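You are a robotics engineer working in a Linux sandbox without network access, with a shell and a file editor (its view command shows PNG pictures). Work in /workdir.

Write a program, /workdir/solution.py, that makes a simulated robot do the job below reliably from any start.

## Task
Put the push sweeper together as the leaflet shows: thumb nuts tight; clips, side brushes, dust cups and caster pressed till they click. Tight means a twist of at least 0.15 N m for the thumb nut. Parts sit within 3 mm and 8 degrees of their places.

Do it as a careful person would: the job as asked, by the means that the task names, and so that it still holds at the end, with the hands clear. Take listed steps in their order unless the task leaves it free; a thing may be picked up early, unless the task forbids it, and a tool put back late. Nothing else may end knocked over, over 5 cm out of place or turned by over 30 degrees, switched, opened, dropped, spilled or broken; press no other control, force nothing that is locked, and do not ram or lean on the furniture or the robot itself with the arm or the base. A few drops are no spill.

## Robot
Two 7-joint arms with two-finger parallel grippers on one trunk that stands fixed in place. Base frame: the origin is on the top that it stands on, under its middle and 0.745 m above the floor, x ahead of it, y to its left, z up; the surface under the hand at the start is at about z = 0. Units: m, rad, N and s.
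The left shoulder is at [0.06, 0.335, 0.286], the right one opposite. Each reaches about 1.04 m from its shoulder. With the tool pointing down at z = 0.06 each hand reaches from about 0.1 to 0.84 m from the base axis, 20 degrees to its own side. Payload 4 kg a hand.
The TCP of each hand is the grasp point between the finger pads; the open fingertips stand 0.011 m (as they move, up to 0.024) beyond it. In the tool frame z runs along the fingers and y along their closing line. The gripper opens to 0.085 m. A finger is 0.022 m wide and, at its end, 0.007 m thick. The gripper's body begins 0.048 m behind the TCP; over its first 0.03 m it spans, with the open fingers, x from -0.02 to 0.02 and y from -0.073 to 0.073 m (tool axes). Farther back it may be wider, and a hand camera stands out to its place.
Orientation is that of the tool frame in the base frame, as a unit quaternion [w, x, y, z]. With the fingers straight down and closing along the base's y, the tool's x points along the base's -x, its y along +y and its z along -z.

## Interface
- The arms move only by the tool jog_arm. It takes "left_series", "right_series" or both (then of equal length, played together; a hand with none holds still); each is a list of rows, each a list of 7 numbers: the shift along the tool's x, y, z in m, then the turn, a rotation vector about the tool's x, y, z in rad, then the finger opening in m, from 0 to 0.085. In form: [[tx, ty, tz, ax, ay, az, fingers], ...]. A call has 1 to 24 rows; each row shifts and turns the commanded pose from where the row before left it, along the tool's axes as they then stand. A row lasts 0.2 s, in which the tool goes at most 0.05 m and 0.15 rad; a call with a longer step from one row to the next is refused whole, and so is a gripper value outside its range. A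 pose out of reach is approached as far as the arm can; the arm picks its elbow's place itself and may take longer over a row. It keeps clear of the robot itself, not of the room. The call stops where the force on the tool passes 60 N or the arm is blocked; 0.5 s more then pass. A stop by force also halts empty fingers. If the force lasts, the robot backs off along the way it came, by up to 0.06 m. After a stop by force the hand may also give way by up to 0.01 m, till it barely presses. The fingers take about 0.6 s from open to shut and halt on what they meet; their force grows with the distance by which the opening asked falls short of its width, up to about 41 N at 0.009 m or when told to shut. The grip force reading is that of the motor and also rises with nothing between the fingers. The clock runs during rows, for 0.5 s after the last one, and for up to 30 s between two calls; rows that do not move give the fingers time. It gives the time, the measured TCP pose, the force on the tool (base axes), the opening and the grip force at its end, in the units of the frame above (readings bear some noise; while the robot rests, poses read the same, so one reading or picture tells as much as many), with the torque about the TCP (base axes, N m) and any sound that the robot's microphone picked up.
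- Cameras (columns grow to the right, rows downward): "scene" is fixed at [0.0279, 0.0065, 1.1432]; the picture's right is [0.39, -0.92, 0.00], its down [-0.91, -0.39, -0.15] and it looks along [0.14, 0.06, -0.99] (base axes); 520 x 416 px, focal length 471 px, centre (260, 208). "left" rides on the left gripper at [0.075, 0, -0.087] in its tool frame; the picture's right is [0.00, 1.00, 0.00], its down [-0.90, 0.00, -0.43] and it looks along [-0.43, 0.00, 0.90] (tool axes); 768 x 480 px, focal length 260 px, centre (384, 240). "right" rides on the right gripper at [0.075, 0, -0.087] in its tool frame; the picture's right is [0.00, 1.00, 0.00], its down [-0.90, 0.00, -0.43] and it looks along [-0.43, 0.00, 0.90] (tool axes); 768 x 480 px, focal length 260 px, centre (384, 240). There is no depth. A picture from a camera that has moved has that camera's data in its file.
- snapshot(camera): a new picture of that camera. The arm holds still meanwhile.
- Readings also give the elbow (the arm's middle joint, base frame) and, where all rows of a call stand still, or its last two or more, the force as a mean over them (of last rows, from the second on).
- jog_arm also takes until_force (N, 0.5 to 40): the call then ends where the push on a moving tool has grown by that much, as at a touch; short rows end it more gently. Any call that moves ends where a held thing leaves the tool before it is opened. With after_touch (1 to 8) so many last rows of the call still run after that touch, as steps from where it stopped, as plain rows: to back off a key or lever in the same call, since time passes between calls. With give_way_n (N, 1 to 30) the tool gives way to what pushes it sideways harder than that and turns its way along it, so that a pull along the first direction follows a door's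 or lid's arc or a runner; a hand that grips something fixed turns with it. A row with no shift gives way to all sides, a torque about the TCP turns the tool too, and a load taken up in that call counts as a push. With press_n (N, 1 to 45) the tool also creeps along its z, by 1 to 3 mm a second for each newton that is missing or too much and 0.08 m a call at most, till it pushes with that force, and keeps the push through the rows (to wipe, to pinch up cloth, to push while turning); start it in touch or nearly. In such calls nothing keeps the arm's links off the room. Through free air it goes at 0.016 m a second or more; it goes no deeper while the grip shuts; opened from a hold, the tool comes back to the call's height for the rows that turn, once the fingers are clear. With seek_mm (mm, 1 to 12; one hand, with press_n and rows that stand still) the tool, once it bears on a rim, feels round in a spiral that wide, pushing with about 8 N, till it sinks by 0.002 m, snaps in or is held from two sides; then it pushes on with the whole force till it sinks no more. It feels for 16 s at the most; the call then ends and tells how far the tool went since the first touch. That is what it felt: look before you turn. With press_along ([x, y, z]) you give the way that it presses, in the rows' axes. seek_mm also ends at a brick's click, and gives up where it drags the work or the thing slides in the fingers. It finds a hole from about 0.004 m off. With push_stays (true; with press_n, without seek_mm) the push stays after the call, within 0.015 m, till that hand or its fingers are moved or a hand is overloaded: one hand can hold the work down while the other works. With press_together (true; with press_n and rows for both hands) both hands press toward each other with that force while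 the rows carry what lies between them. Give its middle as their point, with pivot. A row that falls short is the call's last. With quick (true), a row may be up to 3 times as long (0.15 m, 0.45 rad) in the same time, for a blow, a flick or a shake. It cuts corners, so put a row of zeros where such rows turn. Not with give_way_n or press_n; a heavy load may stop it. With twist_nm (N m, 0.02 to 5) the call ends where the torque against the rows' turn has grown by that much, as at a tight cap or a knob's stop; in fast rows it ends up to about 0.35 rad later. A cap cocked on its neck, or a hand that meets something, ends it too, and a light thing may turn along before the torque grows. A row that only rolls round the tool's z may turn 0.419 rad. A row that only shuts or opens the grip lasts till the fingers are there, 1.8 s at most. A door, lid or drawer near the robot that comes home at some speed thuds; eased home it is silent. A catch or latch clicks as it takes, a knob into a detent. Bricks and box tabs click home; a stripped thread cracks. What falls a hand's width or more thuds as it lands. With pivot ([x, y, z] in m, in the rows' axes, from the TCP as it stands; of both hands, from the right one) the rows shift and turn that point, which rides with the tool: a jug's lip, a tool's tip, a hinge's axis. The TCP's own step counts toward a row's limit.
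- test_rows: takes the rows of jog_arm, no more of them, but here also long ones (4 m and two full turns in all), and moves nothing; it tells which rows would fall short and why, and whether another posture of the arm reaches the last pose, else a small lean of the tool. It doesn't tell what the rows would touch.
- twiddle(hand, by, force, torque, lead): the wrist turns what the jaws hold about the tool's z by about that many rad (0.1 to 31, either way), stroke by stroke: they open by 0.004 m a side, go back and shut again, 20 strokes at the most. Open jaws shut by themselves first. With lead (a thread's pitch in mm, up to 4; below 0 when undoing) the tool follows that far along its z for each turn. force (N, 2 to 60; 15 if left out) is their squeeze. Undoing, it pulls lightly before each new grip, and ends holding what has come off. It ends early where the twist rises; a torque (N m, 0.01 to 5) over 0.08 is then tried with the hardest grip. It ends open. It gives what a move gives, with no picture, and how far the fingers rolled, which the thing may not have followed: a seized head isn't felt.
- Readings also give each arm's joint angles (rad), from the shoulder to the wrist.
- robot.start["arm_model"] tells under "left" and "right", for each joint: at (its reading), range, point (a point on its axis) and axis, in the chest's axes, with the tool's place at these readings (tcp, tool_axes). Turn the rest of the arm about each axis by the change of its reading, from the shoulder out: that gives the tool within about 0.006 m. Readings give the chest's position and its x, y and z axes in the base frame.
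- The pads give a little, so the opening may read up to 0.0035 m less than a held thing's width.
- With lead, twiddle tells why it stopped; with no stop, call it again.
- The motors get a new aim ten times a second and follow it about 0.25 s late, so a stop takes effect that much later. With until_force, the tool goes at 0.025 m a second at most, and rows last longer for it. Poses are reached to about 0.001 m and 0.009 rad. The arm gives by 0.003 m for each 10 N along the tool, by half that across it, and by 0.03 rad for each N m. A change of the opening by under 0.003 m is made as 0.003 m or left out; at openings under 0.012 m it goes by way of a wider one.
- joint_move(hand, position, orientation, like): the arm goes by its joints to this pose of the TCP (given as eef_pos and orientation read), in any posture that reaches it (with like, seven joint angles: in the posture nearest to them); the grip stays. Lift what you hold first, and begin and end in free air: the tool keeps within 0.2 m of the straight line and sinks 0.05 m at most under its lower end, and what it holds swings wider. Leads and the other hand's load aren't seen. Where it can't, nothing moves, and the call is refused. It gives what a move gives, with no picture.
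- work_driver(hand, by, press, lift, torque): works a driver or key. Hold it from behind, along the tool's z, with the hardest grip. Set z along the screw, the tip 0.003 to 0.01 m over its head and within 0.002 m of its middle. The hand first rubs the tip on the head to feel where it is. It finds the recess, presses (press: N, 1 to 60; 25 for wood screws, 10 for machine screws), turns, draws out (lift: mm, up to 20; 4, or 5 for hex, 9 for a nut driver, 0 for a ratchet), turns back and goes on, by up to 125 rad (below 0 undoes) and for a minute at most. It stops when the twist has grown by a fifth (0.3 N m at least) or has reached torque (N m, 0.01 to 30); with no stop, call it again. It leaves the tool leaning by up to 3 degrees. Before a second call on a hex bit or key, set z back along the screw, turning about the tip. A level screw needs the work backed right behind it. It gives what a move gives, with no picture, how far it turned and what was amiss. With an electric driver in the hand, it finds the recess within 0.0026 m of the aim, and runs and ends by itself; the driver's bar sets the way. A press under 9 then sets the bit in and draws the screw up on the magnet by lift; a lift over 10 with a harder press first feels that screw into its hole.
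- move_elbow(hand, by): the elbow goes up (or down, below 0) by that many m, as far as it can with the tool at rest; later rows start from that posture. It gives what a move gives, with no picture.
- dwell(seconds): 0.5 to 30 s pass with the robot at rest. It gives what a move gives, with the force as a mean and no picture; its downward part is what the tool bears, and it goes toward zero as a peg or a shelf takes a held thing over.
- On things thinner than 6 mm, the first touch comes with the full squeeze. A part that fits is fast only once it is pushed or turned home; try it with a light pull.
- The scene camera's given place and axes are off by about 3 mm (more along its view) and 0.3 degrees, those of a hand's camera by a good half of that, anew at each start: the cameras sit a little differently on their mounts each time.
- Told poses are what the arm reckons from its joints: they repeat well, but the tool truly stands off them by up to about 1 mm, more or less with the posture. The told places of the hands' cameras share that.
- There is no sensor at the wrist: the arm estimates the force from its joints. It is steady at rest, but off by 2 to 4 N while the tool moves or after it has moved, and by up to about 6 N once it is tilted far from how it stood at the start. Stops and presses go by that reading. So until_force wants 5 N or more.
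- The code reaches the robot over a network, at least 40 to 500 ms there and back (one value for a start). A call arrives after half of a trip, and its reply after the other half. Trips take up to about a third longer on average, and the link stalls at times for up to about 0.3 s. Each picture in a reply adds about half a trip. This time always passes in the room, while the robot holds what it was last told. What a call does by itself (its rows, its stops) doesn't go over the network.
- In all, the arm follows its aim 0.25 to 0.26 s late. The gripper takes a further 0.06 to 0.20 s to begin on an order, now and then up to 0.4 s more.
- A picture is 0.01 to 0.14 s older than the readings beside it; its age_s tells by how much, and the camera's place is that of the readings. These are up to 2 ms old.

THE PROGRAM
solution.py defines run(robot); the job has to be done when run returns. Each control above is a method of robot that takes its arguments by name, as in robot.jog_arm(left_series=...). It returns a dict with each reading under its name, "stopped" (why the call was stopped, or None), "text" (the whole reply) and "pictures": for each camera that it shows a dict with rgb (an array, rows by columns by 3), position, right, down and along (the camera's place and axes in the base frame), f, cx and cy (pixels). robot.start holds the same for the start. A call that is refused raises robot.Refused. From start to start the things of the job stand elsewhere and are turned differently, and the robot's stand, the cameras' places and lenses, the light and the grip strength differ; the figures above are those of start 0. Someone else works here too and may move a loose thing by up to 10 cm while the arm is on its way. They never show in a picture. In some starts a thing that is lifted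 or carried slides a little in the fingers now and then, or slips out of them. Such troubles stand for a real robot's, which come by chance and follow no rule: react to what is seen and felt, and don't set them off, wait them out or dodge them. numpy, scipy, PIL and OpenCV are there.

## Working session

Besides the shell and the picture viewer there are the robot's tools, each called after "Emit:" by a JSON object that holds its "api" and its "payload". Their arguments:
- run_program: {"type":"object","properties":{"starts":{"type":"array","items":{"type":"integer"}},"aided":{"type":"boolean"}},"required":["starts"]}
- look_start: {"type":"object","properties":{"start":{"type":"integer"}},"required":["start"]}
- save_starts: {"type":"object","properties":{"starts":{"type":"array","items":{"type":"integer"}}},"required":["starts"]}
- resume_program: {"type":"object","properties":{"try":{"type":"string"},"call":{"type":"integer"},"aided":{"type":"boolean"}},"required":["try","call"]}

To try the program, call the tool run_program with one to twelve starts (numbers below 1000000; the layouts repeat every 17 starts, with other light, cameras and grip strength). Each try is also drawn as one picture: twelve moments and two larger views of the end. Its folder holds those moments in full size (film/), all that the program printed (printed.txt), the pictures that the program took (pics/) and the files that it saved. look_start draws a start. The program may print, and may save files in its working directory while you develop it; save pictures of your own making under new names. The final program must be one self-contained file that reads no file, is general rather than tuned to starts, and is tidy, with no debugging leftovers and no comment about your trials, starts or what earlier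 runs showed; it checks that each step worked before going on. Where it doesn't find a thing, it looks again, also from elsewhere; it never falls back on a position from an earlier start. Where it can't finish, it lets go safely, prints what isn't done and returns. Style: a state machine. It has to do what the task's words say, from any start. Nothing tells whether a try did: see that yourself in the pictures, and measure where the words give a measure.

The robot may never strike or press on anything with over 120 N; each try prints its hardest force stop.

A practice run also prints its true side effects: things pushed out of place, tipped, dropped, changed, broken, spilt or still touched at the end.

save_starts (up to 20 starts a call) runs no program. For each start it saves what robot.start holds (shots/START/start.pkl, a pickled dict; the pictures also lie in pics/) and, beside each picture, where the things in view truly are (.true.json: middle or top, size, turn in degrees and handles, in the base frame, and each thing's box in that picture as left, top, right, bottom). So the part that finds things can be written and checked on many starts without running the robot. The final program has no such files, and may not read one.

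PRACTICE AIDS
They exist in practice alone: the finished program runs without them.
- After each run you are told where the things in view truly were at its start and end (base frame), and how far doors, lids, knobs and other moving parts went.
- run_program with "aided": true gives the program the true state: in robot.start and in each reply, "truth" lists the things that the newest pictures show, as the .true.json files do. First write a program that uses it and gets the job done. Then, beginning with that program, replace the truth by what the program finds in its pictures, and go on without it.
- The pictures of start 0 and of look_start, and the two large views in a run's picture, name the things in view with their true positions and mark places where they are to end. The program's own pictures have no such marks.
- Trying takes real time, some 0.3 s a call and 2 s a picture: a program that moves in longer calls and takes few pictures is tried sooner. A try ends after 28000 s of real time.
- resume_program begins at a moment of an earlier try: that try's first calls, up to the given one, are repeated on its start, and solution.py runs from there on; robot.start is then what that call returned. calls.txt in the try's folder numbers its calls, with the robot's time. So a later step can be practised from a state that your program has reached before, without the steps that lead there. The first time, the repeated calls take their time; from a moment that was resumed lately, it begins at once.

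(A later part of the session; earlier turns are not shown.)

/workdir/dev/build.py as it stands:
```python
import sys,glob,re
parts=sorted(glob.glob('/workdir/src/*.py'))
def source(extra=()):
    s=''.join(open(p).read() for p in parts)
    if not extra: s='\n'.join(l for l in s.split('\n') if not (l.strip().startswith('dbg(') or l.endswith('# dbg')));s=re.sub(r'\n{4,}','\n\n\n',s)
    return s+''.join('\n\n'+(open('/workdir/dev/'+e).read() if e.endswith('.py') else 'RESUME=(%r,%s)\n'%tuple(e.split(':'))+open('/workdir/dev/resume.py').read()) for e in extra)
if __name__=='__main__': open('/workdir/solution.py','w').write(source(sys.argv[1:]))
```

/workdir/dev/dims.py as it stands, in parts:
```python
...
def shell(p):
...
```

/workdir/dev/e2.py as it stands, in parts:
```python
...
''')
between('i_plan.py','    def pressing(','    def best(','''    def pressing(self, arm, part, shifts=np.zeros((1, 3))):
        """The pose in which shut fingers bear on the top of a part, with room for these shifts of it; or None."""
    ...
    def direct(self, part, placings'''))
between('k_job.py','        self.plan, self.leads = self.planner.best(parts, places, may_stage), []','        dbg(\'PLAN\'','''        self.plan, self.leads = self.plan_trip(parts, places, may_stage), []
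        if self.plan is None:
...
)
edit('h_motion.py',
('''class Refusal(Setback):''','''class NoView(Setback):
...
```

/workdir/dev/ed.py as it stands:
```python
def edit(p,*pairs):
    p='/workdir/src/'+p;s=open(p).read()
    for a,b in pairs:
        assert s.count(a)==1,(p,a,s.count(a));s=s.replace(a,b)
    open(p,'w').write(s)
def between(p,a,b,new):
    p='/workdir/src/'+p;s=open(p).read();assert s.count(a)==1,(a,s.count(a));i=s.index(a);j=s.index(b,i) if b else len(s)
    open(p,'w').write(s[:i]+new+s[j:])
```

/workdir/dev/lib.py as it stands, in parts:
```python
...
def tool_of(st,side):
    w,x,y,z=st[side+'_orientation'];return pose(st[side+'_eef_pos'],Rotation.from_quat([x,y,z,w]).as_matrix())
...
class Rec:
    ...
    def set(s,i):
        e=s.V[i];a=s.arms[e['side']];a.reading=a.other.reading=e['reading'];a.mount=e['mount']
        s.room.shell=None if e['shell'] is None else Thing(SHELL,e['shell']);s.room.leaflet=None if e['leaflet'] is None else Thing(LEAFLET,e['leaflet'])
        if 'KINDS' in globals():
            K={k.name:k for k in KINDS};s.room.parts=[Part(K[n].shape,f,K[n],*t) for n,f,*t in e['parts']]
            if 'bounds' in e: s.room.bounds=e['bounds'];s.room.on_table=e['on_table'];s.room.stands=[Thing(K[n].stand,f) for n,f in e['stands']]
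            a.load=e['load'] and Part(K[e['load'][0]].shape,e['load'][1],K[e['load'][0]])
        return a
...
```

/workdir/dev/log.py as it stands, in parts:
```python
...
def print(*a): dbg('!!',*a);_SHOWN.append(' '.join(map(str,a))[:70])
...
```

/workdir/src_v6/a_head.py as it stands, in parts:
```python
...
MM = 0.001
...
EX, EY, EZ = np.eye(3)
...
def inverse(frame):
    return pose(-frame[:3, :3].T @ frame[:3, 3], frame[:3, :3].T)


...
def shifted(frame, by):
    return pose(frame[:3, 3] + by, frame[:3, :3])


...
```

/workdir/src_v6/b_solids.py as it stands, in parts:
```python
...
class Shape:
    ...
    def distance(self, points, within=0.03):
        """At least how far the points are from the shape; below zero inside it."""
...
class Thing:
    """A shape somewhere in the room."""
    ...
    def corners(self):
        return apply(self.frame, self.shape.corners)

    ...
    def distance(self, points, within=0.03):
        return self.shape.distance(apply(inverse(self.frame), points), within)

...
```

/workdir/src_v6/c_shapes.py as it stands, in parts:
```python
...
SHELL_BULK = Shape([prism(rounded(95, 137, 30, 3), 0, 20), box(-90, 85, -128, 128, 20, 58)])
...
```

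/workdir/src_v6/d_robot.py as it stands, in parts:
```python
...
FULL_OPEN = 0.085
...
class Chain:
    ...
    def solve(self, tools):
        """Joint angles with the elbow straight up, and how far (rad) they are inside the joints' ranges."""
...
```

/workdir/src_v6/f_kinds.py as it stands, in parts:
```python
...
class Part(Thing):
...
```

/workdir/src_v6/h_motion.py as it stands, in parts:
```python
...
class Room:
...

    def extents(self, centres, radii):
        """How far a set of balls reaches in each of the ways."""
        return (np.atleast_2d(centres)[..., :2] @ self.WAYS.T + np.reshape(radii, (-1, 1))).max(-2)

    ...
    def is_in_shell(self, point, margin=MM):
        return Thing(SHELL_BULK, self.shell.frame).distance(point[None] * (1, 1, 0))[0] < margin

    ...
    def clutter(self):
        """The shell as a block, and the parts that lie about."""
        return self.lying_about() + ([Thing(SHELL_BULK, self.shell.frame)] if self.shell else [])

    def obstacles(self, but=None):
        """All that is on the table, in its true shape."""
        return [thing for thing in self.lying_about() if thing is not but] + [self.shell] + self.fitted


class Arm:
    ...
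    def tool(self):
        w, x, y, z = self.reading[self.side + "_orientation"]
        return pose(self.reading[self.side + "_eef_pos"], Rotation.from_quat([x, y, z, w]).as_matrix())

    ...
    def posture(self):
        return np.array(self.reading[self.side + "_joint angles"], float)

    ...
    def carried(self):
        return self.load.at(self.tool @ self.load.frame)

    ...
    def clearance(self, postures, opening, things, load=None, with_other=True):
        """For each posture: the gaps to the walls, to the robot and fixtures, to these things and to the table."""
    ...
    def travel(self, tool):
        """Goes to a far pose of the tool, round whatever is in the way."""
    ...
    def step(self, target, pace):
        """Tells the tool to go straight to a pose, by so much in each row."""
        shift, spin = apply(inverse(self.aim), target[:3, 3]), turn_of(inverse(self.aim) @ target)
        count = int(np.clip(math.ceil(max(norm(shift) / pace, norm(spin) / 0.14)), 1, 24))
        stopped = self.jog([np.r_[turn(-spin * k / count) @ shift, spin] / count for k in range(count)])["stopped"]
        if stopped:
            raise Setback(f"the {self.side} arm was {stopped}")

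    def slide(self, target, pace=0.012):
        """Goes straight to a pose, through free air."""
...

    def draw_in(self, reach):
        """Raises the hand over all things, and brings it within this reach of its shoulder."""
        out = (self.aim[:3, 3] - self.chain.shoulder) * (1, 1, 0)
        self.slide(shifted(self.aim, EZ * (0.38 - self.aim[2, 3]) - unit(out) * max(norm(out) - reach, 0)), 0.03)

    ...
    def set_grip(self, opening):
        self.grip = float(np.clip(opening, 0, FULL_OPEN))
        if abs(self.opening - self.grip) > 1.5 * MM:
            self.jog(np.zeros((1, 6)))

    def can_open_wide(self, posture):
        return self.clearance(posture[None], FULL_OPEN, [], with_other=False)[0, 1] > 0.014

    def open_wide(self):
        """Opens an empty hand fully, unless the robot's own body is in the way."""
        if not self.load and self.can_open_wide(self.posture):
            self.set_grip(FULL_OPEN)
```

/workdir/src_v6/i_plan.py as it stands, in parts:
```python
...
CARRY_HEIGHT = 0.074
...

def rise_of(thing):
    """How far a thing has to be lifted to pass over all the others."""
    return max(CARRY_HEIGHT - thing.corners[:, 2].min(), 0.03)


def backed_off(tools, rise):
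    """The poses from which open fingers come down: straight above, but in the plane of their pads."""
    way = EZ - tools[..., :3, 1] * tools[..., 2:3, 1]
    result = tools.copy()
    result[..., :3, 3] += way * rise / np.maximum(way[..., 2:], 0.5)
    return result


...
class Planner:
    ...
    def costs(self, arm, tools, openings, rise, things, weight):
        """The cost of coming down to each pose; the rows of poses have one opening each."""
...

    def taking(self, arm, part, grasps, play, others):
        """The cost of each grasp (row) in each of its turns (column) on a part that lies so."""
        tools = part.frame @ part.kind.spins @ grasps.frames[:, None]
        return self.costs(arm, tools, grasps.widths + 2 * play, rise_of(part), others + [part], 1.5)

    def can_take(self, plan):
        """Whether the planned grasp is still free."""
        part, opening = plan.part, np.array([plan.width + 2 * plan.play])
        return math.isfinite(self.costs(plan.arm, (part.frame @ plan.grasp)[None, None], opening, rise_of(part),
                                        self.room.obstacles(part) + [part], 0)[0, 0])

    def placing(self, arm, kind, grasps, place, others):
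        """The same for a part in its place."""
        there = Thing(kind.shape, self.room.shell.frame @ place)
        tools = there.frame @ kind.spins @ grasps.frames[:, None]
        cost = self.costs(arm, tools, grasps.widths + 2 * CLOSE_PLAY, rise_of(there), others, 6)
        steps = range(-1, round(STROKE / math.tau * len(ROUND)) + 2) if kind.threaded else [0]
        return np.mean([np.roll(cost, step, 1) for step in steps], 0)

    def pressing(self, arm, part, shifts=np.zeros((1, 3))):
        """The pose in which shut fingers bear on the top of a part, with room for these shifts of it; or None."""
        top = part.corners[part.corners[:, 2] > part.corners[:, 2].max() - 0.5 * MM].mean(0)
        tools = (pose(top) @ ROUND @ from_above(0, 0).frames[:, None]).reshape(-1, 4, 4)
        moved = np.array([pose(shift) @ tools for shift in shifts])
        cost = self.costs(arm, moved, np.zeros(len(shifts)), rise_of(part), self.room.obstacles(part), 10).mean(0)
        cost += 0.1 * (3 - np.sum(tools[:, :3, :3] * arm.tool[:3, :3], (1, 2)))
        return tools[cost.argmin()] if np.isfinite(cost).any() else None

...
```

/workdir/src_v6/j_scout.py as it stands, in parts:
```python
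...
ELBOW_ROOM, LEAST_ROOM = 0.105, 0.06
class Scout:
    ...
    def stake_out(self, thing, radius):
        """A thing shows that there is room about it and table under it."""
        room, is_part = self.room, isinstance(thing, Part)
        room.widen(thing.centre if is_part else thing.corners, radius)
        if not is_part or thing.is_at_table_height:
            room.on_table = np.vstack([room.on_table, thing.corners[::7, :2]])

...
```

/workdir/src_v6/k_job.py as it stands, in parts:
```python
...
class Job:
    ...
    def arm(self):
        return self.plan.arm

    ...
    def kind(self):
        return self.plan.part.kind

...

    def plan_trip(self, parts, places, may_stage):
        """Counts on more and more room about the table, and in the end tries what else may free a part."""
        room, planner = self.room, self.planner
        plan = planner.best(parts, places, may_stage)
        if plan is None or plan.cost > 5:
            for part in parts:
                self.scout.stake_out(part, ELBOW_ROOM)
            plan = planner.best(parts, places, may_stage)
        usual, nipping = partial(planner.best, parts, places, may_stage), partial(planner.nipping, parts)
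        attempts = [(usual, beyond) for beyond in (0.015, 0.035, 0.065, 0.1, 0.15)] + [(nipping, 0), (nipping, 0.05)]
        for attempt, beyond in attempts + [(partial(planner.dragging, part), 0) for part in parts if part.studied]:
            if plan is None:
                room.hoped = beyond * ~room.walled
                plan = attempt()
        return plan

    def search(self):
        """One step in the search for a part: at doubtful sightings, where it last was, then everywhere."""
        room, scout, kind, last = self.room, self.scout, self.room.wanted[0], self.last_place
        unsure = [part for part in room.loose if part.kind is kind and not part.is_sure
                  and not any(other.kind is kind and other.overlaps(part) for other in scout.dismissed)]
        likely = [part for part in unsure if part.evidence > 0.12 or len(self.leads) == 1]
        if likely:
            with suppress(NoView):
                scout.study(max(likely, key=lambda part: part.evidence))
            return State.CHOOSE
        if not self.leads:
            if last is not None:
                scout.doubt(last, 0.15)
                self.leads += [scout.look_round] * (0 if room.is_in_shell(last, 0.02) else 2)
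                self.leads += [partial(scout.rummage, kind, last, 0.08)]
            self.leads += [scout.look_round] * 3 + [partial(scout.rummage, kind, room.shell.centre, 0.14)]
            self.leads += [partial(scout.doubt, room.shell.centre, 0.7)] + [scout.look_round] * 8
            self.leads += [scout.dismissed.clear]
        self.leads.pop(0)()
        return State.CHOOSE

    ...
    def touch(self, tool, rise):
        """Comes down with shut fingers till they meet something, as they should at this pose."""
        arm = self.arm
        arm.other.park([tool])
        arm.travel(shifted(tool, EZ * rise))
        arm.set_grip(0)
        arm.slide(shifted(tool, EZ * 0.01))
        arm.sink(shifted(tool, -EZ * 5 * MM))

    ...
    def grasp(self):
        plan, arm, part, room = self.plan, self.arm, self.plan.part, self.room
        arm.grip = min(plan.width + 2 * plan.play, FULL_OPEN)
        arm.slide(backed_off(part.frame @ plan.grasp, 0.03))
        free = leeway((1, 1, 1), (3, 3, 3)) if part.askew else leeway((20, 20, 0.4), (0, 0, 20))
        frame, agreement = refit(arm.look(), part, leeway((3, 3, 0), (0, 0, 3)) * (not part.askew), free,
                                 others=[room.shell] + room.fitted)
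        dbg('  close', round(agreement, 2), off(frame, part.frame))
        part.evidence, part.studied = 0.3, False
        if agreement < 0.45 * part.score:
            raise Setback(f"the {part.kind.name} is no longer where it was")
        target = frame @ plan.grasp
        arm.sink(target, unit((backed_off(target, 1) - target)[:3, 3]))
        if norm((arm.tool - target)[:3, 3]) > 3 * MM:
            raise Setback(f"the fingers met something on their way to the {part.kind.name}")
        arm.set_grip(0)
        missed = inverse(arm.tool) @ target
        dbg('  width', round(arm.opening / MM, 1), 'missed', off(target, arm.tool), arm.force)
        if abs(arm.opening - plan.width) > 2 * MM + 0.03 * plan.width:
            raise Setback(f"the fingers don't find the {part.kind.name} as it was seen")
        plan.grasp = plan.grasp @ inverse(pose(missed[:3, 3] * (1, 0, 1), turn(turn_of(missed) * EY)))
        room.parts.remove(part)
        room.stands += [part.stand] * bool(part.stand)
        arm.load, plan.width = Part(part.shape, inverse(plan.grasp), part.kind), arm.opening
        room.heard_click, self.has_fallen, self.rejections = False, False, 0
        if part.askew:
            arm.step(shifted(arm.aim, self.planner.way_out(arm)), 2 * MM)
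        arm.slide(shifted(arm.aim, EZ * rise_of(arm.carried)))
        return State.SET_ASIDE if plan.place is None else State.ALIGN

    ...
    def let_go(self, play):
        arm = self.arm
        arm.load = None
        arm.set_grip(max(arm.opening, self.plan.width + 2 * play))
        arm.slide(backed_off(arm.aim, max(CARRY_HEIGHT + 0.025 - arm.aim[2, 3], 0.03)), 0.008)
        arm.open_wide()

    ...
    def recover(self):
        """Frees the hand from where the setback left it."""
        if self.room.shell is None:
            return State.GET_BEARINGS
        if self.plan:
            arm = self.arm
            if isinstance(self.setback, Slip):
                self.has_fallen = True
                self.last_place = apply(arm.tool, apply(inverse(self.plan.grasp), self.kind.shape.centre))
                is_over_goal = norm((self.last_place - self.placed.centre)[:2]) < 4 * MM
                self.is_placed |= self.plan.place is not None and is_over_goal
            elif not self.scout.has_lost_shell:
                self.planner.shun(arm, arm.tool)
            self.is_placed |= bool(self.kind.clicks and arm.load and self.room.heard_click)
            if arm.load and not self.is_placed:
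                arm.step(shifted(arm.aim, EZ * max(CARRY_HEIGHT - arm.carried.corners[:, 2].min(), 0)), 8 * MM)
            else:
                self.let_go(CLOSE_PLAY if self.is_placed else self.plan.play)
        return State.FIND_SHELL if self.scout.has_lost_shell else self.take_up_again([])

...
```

```bash
cd /workdir; sed -n 110,245p src/f_kinds.py; cat src/j_scout.py
```

```text
        return self.shape.radius > 0.048

    @property
    def is_grey(self):
        return norm(np.array(self.tint)) < 0.2

    @property
    def is_dark(self):
        return self.shade[1] < 0


@dataclass(eq=False)
class Part(Thing):
    kind: Kind
    fitted: bool = False
    score: float = 0.0          # in the view that gave its frame
    seen_from: float = math.inf
    evidence: float = 0.0       # gathered over all the views of it
    eyes: tuple = ()            # the places from which it has been seen
    studied: bool = False       # its frame comes from several views at once
    askew: bool = False         # it lies on other things, not in one of its rests

    @property
    def is_sure(self):
        return self.studied or self.evidence >= 0.38

    @property
    def is_at_table_height(self):
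        """It has been seen from places so far apart that it can't be something on the floor in line with them."""
        return len(self.eyes) > 1 and self.score > 0.6 and norm(np.ptp(self.eyes, axis=0)) > 0.12

    @property
    def trust(self):
        return (self.score - 0.3) / math.sqrt(max(self.seen_from, 0.3))

    @property
    def lean(self):
        return arc((self.frame @ self.kind.spins)[:, 2, 2].max())

    @property
    def is_upright(self):
        return self.lean < (15 if self.askew else 8) * DEG

    def overlaps(self, other):
        return min(self.distance(other.centre[None])[0], other.distance(self.centre[None])[0]) < 3 * MM or (
            norm(self.centre - other.centre) < 0.015)

    def offset_from(self, frame):
        """The shift of its middle from that in another frame, and the least turn that makes a difference."""
        turns = np.sum((self.frame @ self.kind.spins)[:, :3, :3] * frame[:3, :3], (1, 2))
        return norm(self.centre - apply(frame, self.shape.centre)), arc((turns.max() - 1) / 2)

    def height_over(self, place):
        """How far it stands above a place, or None if it is aside or aslant."""
        shift, twist = self.centre - apply(place, self.shape.centre), self.offset_from(place)[1]
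        axis = 1 if self.kind.spins is ROLLING else 2
        lean = arc(abs(self.frame[:3, axis] @ place[:3, axis]))
        return shift[2] if norm(shift[:2]) < 2.7 * MM and lean < 7 * DEG and twist < 12 * DEG else None

    def move_to(self, frame):
        """Takes that one of the frame's likenesses which is nearest to its own."""
        frames = frame @ self.kind.likenesses
        self.frame = frames[np.sum(frames[:, :3, :3] * self.frame[:3, :3], (1, 2)).argmax()]

    @property
    def stand(self):
        """The stand on which it lies, if any."""
        kind, frame = self.kind, self.frame
        if kind.perch and self.is_upright and not self.askew and abs(frame[2, 3] - kind.perch) < 2.5 * MM:
            return Thing(kind.stand, flat_pose(*frame[:2, 3], math.atan2(-frame[0, 1], frame[1, 1])))
        return None


def gear_kind(name, teeth, radius, x, y, tint, shade, shaft=None):
    tip = from_all_round(10, [EX], 0, 0, shaft - 3) if shaft else from_all_round(14, [EX], 0, 0, 19)
    return Kind(name, gear_shape(teeth, radius, shaft), both_sides(x, y, 11), 16 * MM, tint, shade, math.tau / teeth,
                ROUND, GEAR_DOWNS[:1 if shaft else 2], from_above(14, 10),
                from_all_round(14, [EX], 0, 0, 16) + from_all_round(2 * radius + 6, [EX], 0, 0, 4),
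                tip + from_all_round(8, [EZ], radius + 1.5, 0, 4) + from_all_round(2 * radius + 6, [EX], 0, 0, 1),
                30, meshes=True)


SMALL_GEAR = gear_kind("small gear", 12, 9.8, 6, 90, (0.01, -0.02), (-0.45, 0.45))
MIDDLE_GEAR = gear_kind("middle gear", 14, 11.8, 28.4, 76, (0.19, -0.7), (-1, 0.3))
LARGE_GEAR = gear_kind("large gear", 20, 17.7, 61.1, 86.5, (-0.24, 0.43), (-1.2, 0.2), shaft=38)
COMB = Kind(
    "comb", comb_shape(), in_the_middle(15.75, 4.2), 16 * MM, (-0.35, -0.34), (-1.4, 0), 180 * DEG,
    END_FOR_END, ([ON_END], [ON_SIDE]), from_above(10, 6),
    from_all_round(10, [EX], 0, (-34, 0, 34), 18) + from_all_round(37, [EZ, -EZ], 3, 0, 18.5),
    from_all_round(10, [EX], 0, (-43, -15, 15, 43), (3, 25)) + from_all_round(37, [EZ, -EZ], 0, (20, 40), 18.5))
ROLLER = Kind(
    "roller", roller_shape(), in_the_middle(-19, 31.1), 9 * MM, (0.23, 0.47), (-1, 0.2), 180 * DEG,
    ROLLING, (), from_above(43, -5, TILTS[:7], (-30, 30)), from_above(43, -5, TILTS, (-45, -15, 15, 45)),
    from_above(43, -3, TILTS, range(-60, 61, 10)), perch=0.033, stand=cradle_shape(85, 63, 75))
WHEEL = Kind(
    "wheel", wheel_shape(), both_sides(-19, 112.25, 31.1), 32 * MM, (0, 0.06), (-2.8, -0.45), 180 * DEG,
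    ROLLING, ([EY - 0.4 * EZ],), from_above(14, 9, (0,), yaws=(0,)),
    from_above(14, 9, (0,), yaws=(0,)) + from_all_round(52, [EX], 0, 0, 0),
    from_above(14, 18, TILTS, yaws=(0,)), perch=0.033, stand=cradle_shape(28, 8.5, 15.5))
CLIP = Kind(
    "clip", clip_shape(), both_sides(-19, 85.5, 29), 8.2 * MM, (0.52, -0.48), (-0.9, 0.4), 180 * DEG,
    END_FOR_END, ([ON_SIDE, ON_END], [OVERTURNED]), from_above(26.6, 5),
    from_all_round(26.6, [EX], 0, (0, 10, -10), 10) + from_all_round(34, [EY], 0, 0, 13.5),
    from_all_round(26.6, [EX], 0, (-15, 0, 15), (3, 14)) + from_all_round(34, [EY], (-11.5, 11.5), 0, (2, 14))
    + from_all_round(16, [EZ, -EZ], 11.5, (-14, 0, 14), 8) + from_all_round(3.6, [EX, -EX], 11.5, (-14, 0, 14), 2),
    20, clicks=True, doubt=0.58)
COVER = Kind(
    "cover", cover_shape(), in_the_middle(61.1, 34.5), 17.5 * MM, (0.01, -0.01), (0.15, 0.9), 180 * DEG,
    EITHER_FACE, (), from_above(46, -5) + from_above(46, -1.5, (0, 10, -10)),
    from_above(46, -1.5, TILTS[:7], (-30, 0, 30)) + from_all_round(6, [EZ], 12, (-10, 10), 0),
    from_all_round(6, [EZ], 17, (-50, -10, 10, 50), 0) + from_all_round(46, [EX], 0, (0, 25, 50), 0),
    70, perch=0.013, stand=Shape([box(-32, 32, -70, 70, 0, 3)]), doubt=0.5)
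NUT = Kind(
    "thumb nut", nut_shape(), both_sides(61.1, 27, 37.5), 8.2 * MM, (-0.02, 0.1), (-2.8, -0.3), 0,
    ROUND, ([ON_SIDE], [OVERTURNED]), from_above(25.2, 3, (0,)), from_all_round(25.2, [EX], 0, 0, 11),
    from_all_round(25.2, [EX], 0, 0, (5, 15)) + from_all_round(16, [EZ], 6, 0, 8) + from_all_round(12, [EZ], 12, 0, 10),
    20, threaded=True)
BRUSH = Kind(
    "side brush", brush_shape(), both_sides(61.1, 86.5, 39), 10 * MM, (0.83, -0.02), (-1.3, 0.2), 120 * DEG,
    ROUND, ([OVERTURNED],), from_above(27.8, 3, spots=(-7, 7)), from_all_round(27.8, [EX], 0, 0, (4, 11)),
    from_all_round(27.8, [EX], 0, 0, (1, 14)) + from_all_round(15, [EZ], 11, 0, 7.5),
    90, clicks=True, painted=slice(1))
CASTER = Kind(
    "caster", caster_shape(), in_the_middle(-69, 30), 9 * MM, (0, 0.01), (-0.7, 0.15), 0,
    ROUND, ([ON_SIDE],), from_above(23, 3), from_all_round(23, [EX], 0, 0, 14),
    from_all_round(23, [EX], 0, 0, (2, 8, 17)) + from_all_round(26, [EZ], 0, 0, 13), 10, clicks=True)
CUP = Kind(
    "dust cup", cup_shape(), both_sides(-69.1, 64.45, 4.2), 16 * MM, (-0.05, 0.06), (-0.7, 0.5), 360 * DEG,
    ONE_WAY, ([ON_END, -ON_END], [OVERTURNED, ON_SIDE, -ON_SIDE]),
    from_above(40, 28.5, TILTS[:7], (-9, 9), (90, -90)),
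    from_all_round(40, [EX, -EX], 0, 0, (29, 5)) + from_all_round(34, [EZ, -EZ], 0, 0, 17),
    from_all_round(40, [EX, -EX], 0, (-40, 40), (3, 32)) + from_all_round(34, [EZ, -EZ], (-16, 16), (-40, 0, 40), 17),
    20, clicks=True, nearly_in=3.1 * MM)
KINDS = (SMALL_GEAR, MIDDLE_GEAR, LARGE_GEAR, COMB, ROLLER, WHEEL, CLIP, COVER, NUT, BRUSH, CASTER, CUP)


# ---------------------------------------------------------------- keeping track of what is on the table

SEEN_IN_PASSING = leeway((10, 10, 0.7), (0.25, 0.25, 10))
ELBOW_ROOM, LEAST_ROOM = 0.105, 0.06


class Scout:
    """Looks round with the hands' cameras and keeps the room's list of things up to date."""

    def __init__(self, room, arms):
        self.room, self.arms = room, arms
        self.cells = table_grid(0.03)[0]
        self.unseen = np.zeros(len(self.cells))
        self.surroundings = ELBOW_ROOM
        self.dismissed, self.has_lost_shell = [], False

    def stake_out(self, thing, radius):
        """A thing shows that there is room about it and table under it."""
        room, is_part = self.room, isinstance(thing, Part)
        room.widen(thing.centre if is_part else thing.corners, radius)
        if not is_part or thing.is_at_table_height:
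            room.on_table = np.vstack([room.on_table, thing.corners[::7, :2]])

    # ---- what one view tells

    def track_shell(self, view, others=()):
        """Fits the shell to the view, as far as that shows it."""
        shell, hiding = self.room.shell, self.room.fitted + list(others)
        shell = shell.at(flat_pose(*shell.frame[:2, 3], yaw_of(shell.frame)))
        share = view.shows(apply(shell.frame, SHELL.points[::20]), others).mean()
        if share < 0.05:
            return

        def fitted_from(frame):
            return fit_shell(view, frame, self.room.contents, SEEN_IN_PASSING, others)

        frame, agreement = fitted_from(shell.frame)
        if agreement < 0.55 and share > 0.15:
            fingers = apply(view.told @ inverse(CAMERA), np.zeros(3))
            moved, better = max((fitted_from(sweep(view, shell, np.arange(-15, 15.1, 1.5) * DEG, 19, hiding, about))
                                 for about in (shell.centre, fingers)), key=lambda result: result[1])
            frame, agreement = (moved, better) if better > agreement + 0.05 else (frame, agreement)
        dbg('  shell', round(share, 2), round(agreement, 2), off(frame, shell.frame)) if agreement < 0.55 or norm(frame - shell.frame)[:3].max() > 0.02 else 0
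        if agreement > 0.42:
            self.room.shell = shell.at(frame)
        elif share > 0.15:
            self.has_lost_shell = True
            raise Setback("the shell doesn't show where it should be")

    def find_shell_again(self):
        """Looks for the shell from higher up, round about where it last was."""
        room, views = self.room, []
        probes = room.shell.centre + lattice((0.24, 0.24, 0), 0.04)

        def merit(viewpoint):
            novelty = min([norm(view.eye - viewpoint.eye) for view in views] + [0.2])
            return viewpoint.shows(probes).mean() * novelty

        for _ in range(4):
            views.append(self.best_view(
                self.arms, lambda arm: arm.postures_about(room.shell.centre, 700, (0, 0.15), (0.2, 0.3), 0.3), merit))
            frame, agreement = find_shell(views, room.contents, room.fixtures())
            dbg('  found shell', round(agreement, 2), off(frame, room.shell.frame))
            if agreement > 0.45:
                room.shell, self.has_lost_shell, self.dismissed = Thing(SHELL, frame), False, []
                return self.stake_out(room.shell, LEAST_ROOM)
        raise Setback("the shell is not to be found")

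    def notice(self, view, held=()):
        """Takes in all that a view shows; gives the score of each part that is in it."""
        room = self.room
        self.track_shell(view, held)
        finder = Finder(view, [Thing(SHELL_BULK, room.shell.frame), *held], room.wanted)
        scores = {}
        for sighting in filter(self.is_likely, finder.parts(room.loose)):
            part = self.take_in(sighting, view.eye)
            if part:
                scores[part] = sighting.score
        for part in room.loose:
            if part not in scores and finder.misses(part):
                dbg('  missed', part.kind.name, part.centre, round(part.evidence, 2))
                room.parts.remove(part)
                if part.is_sure:
                    self.doubt(part.centre, 0.15)
            elif part in scores and part.is_sure:
                self.stake_out(part, self.surroundings)
        self.unseen[self.covered_by(view)] *= 0.1
        dbg('  notice', [f'{p.kind.name[:7]}{s:.2f}' + '^' * (not p.is_upright) for p, s in scores.items()])
        return scores

    def is_likely(self, part):
        foot = part.centre[None] * (1, 1, 0) + EZ * MM
        things = self.room.fixtures() + [arm.chain.column() for arm in self.arms]
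        return all(thing.distance(foot)[0] > 0 for thing in things)

    def take_in(self, new, eye):
        """Merges a sighting with what is known to lie there; gives the part that it stands for, if any."""
        rivals = [old for old in self.room.loose if old.overlaps(new)]
        part = max((old for old in rivals if old.kind is new.kind), key=lambda old: old.trust, default=new)
        if any(old is not part and (old.studied or old.trust + 0.3 * old.evidence > new.trust + 0.3 * part.evidence)
               for old in rivals):
            return None
        self.room.parts = [old for old in self.room.parts if old not in rivals] + [part]
        if all(norm(eye - other) > 0.03 for other in part.eyes):
            part.evidence = min(part.evidence + max(new.score - new.kind.doubt, 0), 1)
            part.eyes += (eye,)
        shift, twist = part.offset_from(new.frame)
        is_near = new.seen_from < 0.3
        if part.studied and not (is_near and shift > 7 * MM and new.score > new.kind.doubt + 0.15):
            return part
        if twist > 25 * DEG and 0.7 * part.trust < new.trust < part.trust / 0.7:
            part.evidence = min(part.evidence, 0.3)
        if is_near or new.trust > part.trust:
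            part.move_to(new.frame)
            part.score, part.seen_from, part.studied, part.askew = new.score, new.seen_from, False, False
        return part

    # ---- looking for things

    def covered_by(self, viewpoint):
        """The cells of the table that a camera sees well."""
        distances = norm(self.cells - viewpoint.eye)
        seen = (distances < 0.5) & (viewpoint.eye[2] > 0.6 * distances) & (self.unseen > 0)
        seen[seen] = viewpoint.shows(self.cells[seen], [Thing(SHELL_BULK, self.room.shell.frame)], 0.015)
        return seen

    def doubt(self, around, spread):
        """Marks the table about a point as wanting a look."""
        cells, room = self.cells, self.room
        near = np.min([norm((cells - arm.chain.shoulder)[:, :2]) for arm in self.arms], 0) < 0.8
        free = np.all([thing.distance(cells + EZ * 0.01) > 0.01 for thing in room.fixtures() + room.clutter()], 0)
        before = apply(inverse(room.leaflet.frame), cells)[:, 0] < 0.2
        want = np.exp(-(norm((cells - around)[:, :2]) / spread) ** 2) * near * free * before
        self.unseen = np.maximum(self.unseen, want * (want > 0.1))

    def best_view(self, arms, draw, merit):
        """Takes a picture from the best of the postures that are drawn for these arms."""
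        choices = []
        for arm in arms:
            postures, tools = draw(arm)
            free = norm((tools[:, :3, 3] - arm.other.chain.shoulder)[:, :2]) > 0.28
            free[free] = arm.has_room(postures[free]) if free.any() else []
            for posture, tool in zip(postures[free][:80], tools[free]):
                viewpoint = Viewpoint(tool @ CAMERA, arm.blockers(posture, tool, FULL_OPEN, with_other=False))
                effort = 0.4 * arm.parked + 0.03 * np.abs(posture - arm.posture).max()
                choices.append((merit(viewpoint) * (1 - effort), arm, tool))
        if not choices:
            raise NoView("there is no room to take a look")
        _, arm, tool = max(choices, key=lambda choice: choice[0])
        arm.other.park([tool])
        arm.travel(tool)
        arm.open_wide()
        return arm.look()

    def look_round(self, arms=None):
        """Takes in the view that shows most of what has not been seen."""
        self.notice(self.best_view(
            arms or self.arms, lambda arm: arm.postures_about(arm.chain.shoulder, 1800, (0.15, 0.6), (0.2, 0.3), 0.5),
            lambda viewpoint: self.unseen @ self.covered_by(viewpoint)))

    def views_of(self, point, spread, count=3):
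        """Near views of what lies about a point, from different sides."""
        probes, views = point + lattice((spread, spread, 0), spread / 2), []
        hiding = [thing for thing in self.room.obstacles() if thing.distance(point[None])[0] > 5 * MM]

        def merit(viewpoint):
            novelty = min([angle_between(view.eye - point, viewpoint.eye - point) for view in views] + [50 * DEG])
            steepness = min(unit(viewpoint.eye - point)[2], 0.85)
            shown = viewpoint.shows(probes, hiding, 6 * MM).mean()
            return (shown * steepness) ** 2 * (novelty + 0.1) / max(norm(viewpoint.eye - point), 0.19 + spread / 2)

        for _ in range(count):
            views.append(self.best_view(
                self.arms, lambda arm: arm.postures_about(point, 700, (0, 0.22), (0.08, 0.18), 0.45), merit))
            self.track_shell(views[-1])
        return views

    def accept(self, part):
        """Enters a part that has been found in several views, unless it shows too poorly."""
        dbg('  located', part.kind.name, round(part.score, 2), part.centre, 'up', part.frame[2, :3], 'askew' * part.askew)
        if part.score < max(part.kind.doubt - 0.1, 0.3) or any(
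                old.kind is part.kind and old.overlaps(part) for old in self.room.fitted):
            return False
        part.evidence = 0.5
        self.room.parts = [old for old in self.room.parts if old.fitted or old.studied or not old.overlaps(part)]
        self.room.parts.append(part)
        self.stake_out(part, self.surroundings)
        return True

    def study(self, part):
        """Settles from several sides what a part is, and how it lies."""
        room, kind = self.room, part.kind
        part.evidence = min(part.evidence, 0.3)
        self.dismissed.append(part)
        views = self.views_of(part.centre, 0.7 * part.shape.radius)
        room.parts.remove(part)
        others = [thing for thing in room.obstacles() if thing.distance(part.centre[None], 0.15)[0] < 0.15]
        alike = [k for k in room.wanted if k is kind or {k, kind} == {SMALL_GEAR, CASTER}]
        found = max((Locator(k, views, others).at_rest(part.centre) for k in alike), key=lambda p: p.score)
        if found.score < 0.65 and any(thing.distance(found.corners).min() < 8 * MM for thing in others):
            leaning = Locator(kind, views, others).askew(part.centre + lattice((0.025, 0.025, 0.02), 4 * MM))
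            found = leaning if leaning.score > found.score + 0.08 else found
        if self.accept(found):
            self.dismissed.remove(part)
        else:
            for view in views:
                self.notice(view)

    def rummage(self, kind, point, spread):
        """Looks for a part that may have come to lie on other things or in the shell."""
        point = point * (1, 1, 0) + EZ * 0.03
        views = self.views_of(point, 0.7 * spread, 4)
        doubtful = [part for part in self.room.loose if not part.is_sure]
        others = [thing for thing in self.room.obstacles()
                  if thing not in doubtful and thing.distance(point[None], 0.3)[0] < 2 * spread]
        found = Locator(kind, views, others).askew(point + lattice((spread, spread, 0.025), 5 * MM))
        if not self.accept(found):
            for view in views:
                self.notice(view)

    def at_place(self, part, views):
        """The part as the views show it at or straight above the place where it is meant to be, or None."""
        kind, hiding = part.kind, self.room.fitted + [self.room.shell]
        half = min(kind.entry, 10 * MM) / 2
        raised = part.at(shifted(part.frame, EZ * (half - MM)))
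        outlines = [Outline(view, raised, hiding) for view in views]
        spans = np.r_[0, 0, half + MM, 0, 0, min(kind.period / 2, 0.3) * (kind.spins is ROUND)]
        frames = [settle(outlines, part.at(start), leeway((0.5, 0.5, 3), (2, 2, 5)), reaches=(3, 2, 2))
                  for start in [part.frame] + [outline.search(raised, spans) for outline in outlines]]
        agreements = [np.mean([outline.agreement(frame) for outline in outlines]) for frame in frames]
        best = np.argmax(np.add(agreements, 0.03 * (np.arange(len(frames)) == 0)))
        found = replace(part, frame=frames[best], score=agreements[best], evidence=0.5, studied=True)
        dbg('  placed', kind.name, len(views), np.round(agreements, 2), off(found.frame, part.frame))
        colouring = Locator(kind, views, hiding).colouring(found)
        dbg('  colour', len(colouring), round(colouring.mean(), 2))
        least = 0.7 if kind is COVER or len(colouring) > 15 and colouring.mean() < 0.25 else 0.4
        return found if found.score > least and found.height_over(part.frame) is not None else None

    def calibrate(self, arm):
        """Finds how the camera sits on its hand, by looking at the shell from all sides."""
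        room, views = self.room, []
        for height, heading in ((0.16, 0), (0.1, 90), (0.16, 180), (0.1, 270)):
            tools = np.array([room.shell.frame @ flat_pose(x, y, (heading + off) * DEG) @ pose((0.02, 0, height), DOWN)
                              for x, y in ((0, 0), (0, 0.07), (0, -0.07), (0.07, 0), (-0.07, 0))
                              for off in (0, -20, 20, -40, 40)])
            postures, slack = arm.chain.solve(tools)
            usable = (slack > 0.1) & arm.has_room(postures)
            if usable.any():
                arm.other.park([tools[usable.argmax()]])
                arm.travel(tools[usable.argmax()])
                views.append(arm.look())
        if len(views) < 2:
            raise Setback(f"the {arm.side} hand can't get over the shell")
        frame, mount = find_shell(views)[0], arm.mount
        for _ in range(2):
            mount, frame, agreement = calibrate(views, Thing(SHELL, frame), mount)
        dbg('calibrated', arm.side, len(views), (mount[:3, 3] / MM).round(2), (turn_of(mount) / MM).round(1), round(agreement, 2))
        room.shell = Thing(SHELL, frame)
        if agreement < 0.35:
            raise Setback(f"the {arm.side} camera's views of the shell don't agree")
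        arm.mount, arm.calibrated = mount, True
        return views
```

```bash
cd /workdir/dev; cat > e_cramp.py <<'EOF'
from ed import *
edit('f_kinds.py',("""    askew: bool = False         # it lies on other things, not in one of its rests
""","""    askew: bool = False         # it lies on other things, not in one of its rests
    cramped: bool = False       # there is too little room over it for the usual rise
"""))
edit('i_plan.py',('''def rise_of(thing):
    """How far a thing has to be lifted to pass over all the others."""
    return max(CARRY_HEIGHT - thing.corners[:, 2].min(), 0.03)
''','''def rise_of(part):
    """How far a part has to be lifted to pass over all the others; a cramped one is steered round them."""
    heights = part.corners[:, 2]
    return max((heights.max() + 8 * MM if part.cramped else CARRY_HEIGHT) - heights.min(), 0.03)
'''),
('''    def taking(self, arm, part, grasps, play, others):
        """The cost of each grasp (row) in each of its turns (column) on a part that lies so."""
        tools = part.frame @ part.kind.spins @ grasps.frames[:, None]
        return self.costs(arm, tools, grasps.widths + 2 * play, rise_of(part), others + [part], 1.5)
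''','''    def reaching(self, arm, part, tools, openings, things, weight):
        """The same for poses on a part; a hand that stays low must keep out of the shell."""
        return self.costs(arm, tools, openings, rise_of(part), things + [self.room.shell_bulk] * part.cramped, weight)

    def taking(self, arm, part, grasps, play, others):
        """The cost of each grasp (row) in each of its turns (column) on a part that lies so."""
        tools = part.frame @ part.kind.spins @ grasps.frames[:, None]
        return self.reaching(arm, part, tools, grasps.widths + 2 * play, others + [part], 1.5)
'''),
('''        return math.isfinite(self.costs(plan.arm, (part.frame @ plan.grasp)[None, None], opening, rise_of(part),
                                        self.room.obstacles(part) + [part], 0)[0, 0])
''','''        return math.isfinite(self.reaching(plan.arm, part, (part.frame @ plan.grasp)[None, None], opening,
                                           self.room.obstacles(part) + [part], 0)[0, 0])
'''),
("there = Thing(kind.shape, self.room.shell.frame @ place)","there = Part(kind.shape, self.room.shell.frame @ place, kind)"),
("cost = self.costs(arm, moved, np.zeros(len(shifts)), rise_of(part), self.room.obstacles(part), 10).mean(0)",
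 "cost = self.reaching(arm, part, moved, np.zeros(len(shifts)), self.room.obstacles(part), 10).mean(0)"))
edit('h_motion.py',('''    def extents(self, centres, radii):
        """How far a set''','''    @property
    def shell_bulk(self):
        return Thing(SHELL_BULK, self.shell.frame)

    def extents(self, centres, radii):
        """How far a set'''),
("return Thing(SHELL_BULK, self.shell.frame).distance(point","return self.shell_bulk.distance(point"),
("([Thing(SHELL_BULK, self.shell.frame)] if self.shell else [])","([self.shell_bulk] if self.shell else [])"),
('''    def draw_in(self, reach):''','''    def rise(self, target):
        """Goes straight up to a pose, or as far as the joints and the robot's own body let it."""
        tools = np.linspace(self.aim, target, 12)
        postures, slack = self.chain.solve(tools)
        gaps = self.clearance(postures, self.opening, [], with_other=False)[:, 1]
        is_free = (gaps > min(gaps[0], 9 * MM) - 3 * MM) & (slack > min(slack[0], 0) - 0.01)
        self.slide(tools[np.logical_and.accumulate(is_free).sum() - 1], 0.008)

    def draw_in(self, reach):'''),
('''        return self.clearance(posture[None], FULL_OPEN, [], with_other=False)[0, 1] > 0.014
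''','''        _, robot, things, _ = self.clearance(posture[None], FULL_OPEN, self.room.obstacles(), with_other=False)[0]
        return robot > 0.014 and things > 3 * MM
'''),
("Opens an empty hand fully, unless the robot's own body is in the way.","Opens an empty hand fully, unless something is in the way."))
edit('j_scout.py',("[Thing(SHELL_BULK, room.shell.frame), *held]","[room.shell_bulk, *held]"),("[Thing(SHELL_BULK, self.room.shell.frame)], 0.015","[self.room.shell_bulk], 0.015"))
between('k_job.py','    def plan_trip(self','    def search(self)','''    def plan_trip(self, parts, places, may_stage):
        """Counts on more and more room about the table, and in the end tries what else may free a part."""
        room, planner = self.room, self.planner

        def plan_by(method, beyond=0.0, cramped=False):
            room.hoped = beyond * ~room.walled
            for part in parts:
                part.cramped = cramped
            return method()

        usual, nipping = partial(planner.best, parts, places, may_stage), partial(planner.nipping, parts)
        plan = plan_by(usual)
        if plan is None or plan.cost > 5:
            for part in parts:
                self.scout.stake_out(part, ELBOW_ROOM)
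            plan = plan_by(usual)
        lifts = [(usual, beyond) for beyond in (0.015, 0.035, 0.065, 0.1, 0.15)] + [(nipping, 0), (nipping, 0.05)]
        drags = [(partial(planner.dragging, part), beyond) for beyond in (0, 0.05) for part in parts if part.studied]
        for attempts, cramped in itertools.product((lifts, drags), (False, True)):
            for method, beyond in attempts:
                plan = plan or plan_by(method, beyond, cramped)
        return plan

''')
edit('k_job.py',('''        arm.travel(shifted(tool, EZ * rise))
        arm.set_grip(0)
''','''        arm.set_grip(0)
        arm.travel(shifted(tool, EZ * rise))
'''),
("Part(part.shape, inverse(plan.grasp), part.kind), arm.opening","Part(part.shape, inverse(plan.grasp), part.kind, cramped=part.cramped), arm.opening"),
("arm.slide(backed_off(arm.aim, max(CARRY_HEIGHT + 0.025 - arm.aim[2, 3], 0.03)), 0.008)","arm.rise(backed_off(arm.aim, max(CARRY_HEIGHT + 0.025 - arm.aim[2, 3], 0.03)))"),
("arm.step(shifted(arm.aim, EZ * max(CARRY_HEIGHT - arm.carried.corners[:, 2].min(), 0)), 8 * MM)","arm.rise(shifted(arm.aim, EZ * max(CARRY_HEIGHT - arm.carried.corners[:, 2].min(), 0)))"))
EOF
python e_cramp.py; cd ..; grep -n "SHELL_BULK" src/*; sed -n 1,124p src/d_robot.py
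```

```text
src/c_shapes.py:91:SHELL_BULK = Shape([prism(rounded(95, 137, 30, 3), 0, 20), box(-90, 85, -128, 128, 20, 58)])
src/h_motion.py:64:        return Thing(SHELL_BULK, self.shell.frame)


# ---------------------------------------------------------------- the robot's body

FULL_OPEN = 0.085
CAMERA = pose((0.075, 0, -0.0874), turn(EY * -0.445) @ turn(EZ * math.pi / 2))
FOCAL, PICTURE_SIZE = 260.0, np.array([768, 480])
POLE = Thing(Shape([rod(50, 0, 90, sides=12), box(-110, 70, -34, 34, 86, 122),
                    prism(circle(22, sides=8), 100, 700, top=circle(22, -145, sides=8)),
                    box(-220, 20, -110, 110, 700, 950)]), np.eye(4))
HAND_BULK = Shape([box(-22, 22, -76, 76, -105, 26), box(-60, 100, -55, 55, -190, -80)])


def tip_reach(opening):
    """How far the fingertips stand beyond the TCP; they swing on links 57.5 mm long."""
    return math.sqrt(0.0575 ** 2 - (opening / 2 - 0.0057) ** 2) - 0.033


@lru_cache(maxsize=None)
def hand_shape(opening_mm):
    """The gripper as its camera sees it, in the tool's frame."""
    half, tip = opening_mm / 2, tip_reach(opening_mm * MM) / MM
    links = np.float32([(half + 1, tip - 38), (half + 15, tip - 37), (half + 32, tip - 46),
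                        (70, -80), (70, -105), (5, -105), (5, -75)])
    solids = [box(-17, 17, -32, 32, -105, -54), rod(39, -160, -100, sides=12)]
    for s in (1, -1):
        solids += [box(-11, 11, s * half, s * (half + 7.5), tip - 38, tip),
                   box(-9, 9, s * (half + 7), s * (half + 13), tip - 45, tip - 6.5),
                   prism(cv2.convexHull(links)[:, 0] * (s, 1), -19.5, 19.5, 0)]
    return Shape(solids)


@lru_cache(maxsize=None)
def hand_beads(opening_mm):
    """Balls (x, y, z, radius) that fill the gripper, in the tool's frame."""
    half, tip = opening_mm / 2, tip_reach(opening_mm * MM) / MM
    finger = [(x, half + y, tip - 0.5, 0.5) for x in (-10.5, -3.5, 3.5, 10.5) for y in (0.5, 7)]
    finger += [(x, half + 3.75, tip - z, 3.75) for x in (-7.5, 0, 7.5) for z in (4, 11, 18, 26)]
    finger += [(x, half + y, tip - z, r) for x in (-4.5, 4.5) for y, z, r in ((9, 10, 4), (11, 20, 7))]
    finger += [(0, half + 14, tip - 33, 12), (0, half + 17, tip - 48, 18)]
    finger += [(0, 43 + half / 6, z, 22) for z in (-62, -88)]
    body = [(0, 0, -72, 20), (0, 0, -95, 30), (0, 0, -122, 42), (-42, 0, -103, 28),
            (79, 10, -99, 23), (79, -10, -99, 23), (52, 22, -152, 36), (52, -22, -152, 36)]
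    return np.vstack([finger, np.multiply(finger, (1, -1, 1, 1)), body]) * MM


@lru_cache(maxsize=None)
def link_shape(length_mm, radius_mm):
    return Shape([rod(radius_mm, -0.8 * radius_mm, length_mm + 0.8 * radius_mm, sides=10)])


def link(start, end, radius_mm):
    return Thing(link_shape(round(norm(end - start) / 0.01) * 10, radius_mm), pose(start, aligning(EZ, end - start)))


class Chain:
    """One arm's kinematics, from the model that the robot gives."""

    # the joints between which balls are strung, the share of the way for each ball, their radius
    LIMBS = ((1, 3, (0.3, 0.47, 0.65, 0.82, 1), 0.066), (3, 5, (0.2, 0.4, 0.6, 0.8), 0.056),
             (5, 6, (0, 0.4, 0.75), 0.05))
    UPPER_BEADS, LIMB_BEADS = 5, 12

    def __init__(self, start, side):
        model, chest = start["arm_model"][side], np.array(start["chest position"])
        self.zero, self.limits = np.array(model["at"]), np.array(model["range"])
        self.points, self.axes = np.array(model["point"]) + chest, unit(np.array(model["axis"]))
        self.tool = pose(model["tcp"] + chest, Rotation.from_matrix(np.transpose(model["tool_axes"])).as_matrix())
        points, tools = self.forward(np.zeros((1, 7)))
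        self.shoulder = np.r_[points[0, 0, :2], points[0, 1, 2]]
        self.upper, self.fore, self.hand = np.diff([*points[0, [1, 3, 5], 2], tools[0, 2, 3]])
        turned = [self.forward(np.eye(7)[[k]] * 0.1)[1][0] @ inverse(tools[0]) for k in range(7)]
        self.senses = np.sign([turn_of(frame).sum() for frame in turned])

    def forward(self, postures):
        """The joints' places and the tool's frame for each row of joint angles."""
        axes, place = np.eye(3)[None], np.zeros((len(postures), 3))
        points = []
        for point, axis, angles in zip(self.points, self.axes, (postures - self.zero).T):
            points.append(axes @ point + place)
            axes = axes @ Rotation.from_rotvec(angles[:, None] * axis).as_matrix()
            place = points[-1] - axes @ point
        frames = np.tile(np.eye(4), (len(postures), 1, 1))
        frames[:, :3, :3], frames[:, :3, 3] = axes, place
        return np.stack(points, 1), frames @ self.tool

    def solve(self, tools):
        """Joint angles with the elbow straight up, and how far (rad) they are inside the joints' ranges."""
        wrist = tools[:, :3, 3] - self.hand * tools[:, :3, 2] - self.shoulder
        out, heading = norm(wrist[:, :2]), np.arctan2(wrist[:, 1], wrist[:, 0])
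        bend = (out ** 2 + wrist[:, 2] ** 2 - self.upper ** 2 - self.fore ** 2) / (2 * self.upper * self.fore)
        elbow = np.arccos(np.clip(bend, -1, 1))
        lift = np.arctan2(out, wrist[:, 2]) - np.arctan2(self.fore * np.sin(elbow),
                                                         self.upper + self.fore * np.cos(elbow))
        forearm = Rotation.from_euler("ZY", np.c_[heading, lift + elbow]).as_matrix()
        rest = forearm.transpose(0, 2, 1) @ tools[:, :3, :3] @ turn(EZ * math.pi)
        sign = np.where(rest[:, 0, 2] < 0, -1, 1)
        postures = np.c_[heading, lift, 0 * lift, elbow, np.arctan2(sign * rest[:, 1, 2], sign * rest[:, 0, 2]),
                         sign * np.arccos(np.clip(rest[:, 2, 2], -1, 1)),
                         np.arctan2(sign * rest[:, 2, 1], -sign * rest[:, 2, 0])] * self.senses
        slack = np.minimum(postures - self.limits[:, 0], self.limits[:, 1] - postures)
        slack[:, 3] = np.minimum(slack[:, 3], elbow - 0.25)
        slack[:, 6] -= 0.1
        return postures, np.minimum(slack.min(1), 3 * (out - 0.12))

    def beads(self, postures, opening):
        """The centres (posture, ball, xyz) and the radii of balls that fill the arm and its hand."""
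        points, tools = self.forward(postures)
        hand = hand_beads(round(opening / MM))
        centres = [points[:, [a]] + (points[:, [b]] - points[:, [a]]) * np.reshape(shares, (1, -1, 1))
                   for a, b, shares, _ in self.LIMBS]
        centres.append(hand[:, :3] @ tools[:, :3, :3].transpose(0, 2, 1) + tools[:, None, :3, 3])
        radii = [radius for _, _, shares, radius in self.LIMBS for _ in shares]
        return np.concatenate(centres, 1), np.r_[radii, hand[:, 3]]

    def column(self):
        return link(self.shoulder * (1, 1, 0), self.shoulder, 52)

    def raised_arm(self):
        return link(self.shoulder, self.shoulder + EZ * self.upper, 85)

    def limbs(self, posture):
        points = self.forward(posture[None])[0][0]
        return [link(points[1], points[3], 68), link(points[3], points[5], 60), link(points[5], points[6], 50)]
```

```bash
cd /workdir/dev; cat > t106.py <<'EOF'
from lib import *
n=lim=0;nv=ch=0
for d in sorted(glob.glob('/workdir/runs/03[589]_*'))[int(sys.argv[1])::2]:
    R=Rec(d.split('/')[-1]);reading=dict(R.log['start']);R.set(3)
    for k,(c,a,r) in enumerate(R.log['calls']):
        if c=='jog_arm':
            side='left' if 'left_series' in a else 'right';arm=R.arms[side]
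            T0,T1=tool_of(reading,side),tool_of(r,side)
            if T0[2,3]<0.085 and T1[2,3]-T0[2,3]>0.028 and a[side+'_series'][0][6]>0:
                arm.reading=arm.other.reading=reading;arm.aim=T0;got=[]
                arm.slide=lambda t,p:got.append(t)
                arm.rise(shifted(T0,T1[:3,3]-T0[:3,3]));n+=1
                if got[0][2,3]<T1[2,3]-1e-4: lim+=1;print(d[-12:],k,T0[:3,3],T1[2,3].round(3),got[0][2,3].round(3))
        reading={**reading,**r}
    for i,e in enumerate(R.V):
        if e['shell'] is None or e['load']: continue
        a=R.set(i)
        if a.opening<0.08: continue
        nv+=1
        if not a.can_open_wide(a.posture): ch+=1;print('  open',d[-12:],e['n'],a.tool[:3,3],a.clearance(a.posture[None],FULL_OPEN,R.room.obstacles(),with_other=False))
print(n,lim,nv,ch)
EOF
(python t106.py 0 > /tmp/a0.txt 2>&1 &) ; python t106.py 1 > /tmp/a1.txt 2>&1; sleep 5; tail -20 /tmp/a0.txt /tmp/a1.txt 2>/dev/null || (tail -n 20 /tmp/a0.txt; tail -n 20 /tmp/a1.txt)
```

```text
370 0 1446 0
  open _start751695 1244 [ 0.179 -0.076  0.132] [[0.083 0.01  0.063 0.119]]
8_start59579 398 [ 0.22  -0.072  0.048] 0.098 0.075
_start635233 343 [ 0.218 -0.07   0.047] 0.099 0.075
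  open _start635233 1146 [0.153 0.234 0.287] [[ 0.127 -0.022  0.222  0.272]]
405 2 1499 2
```

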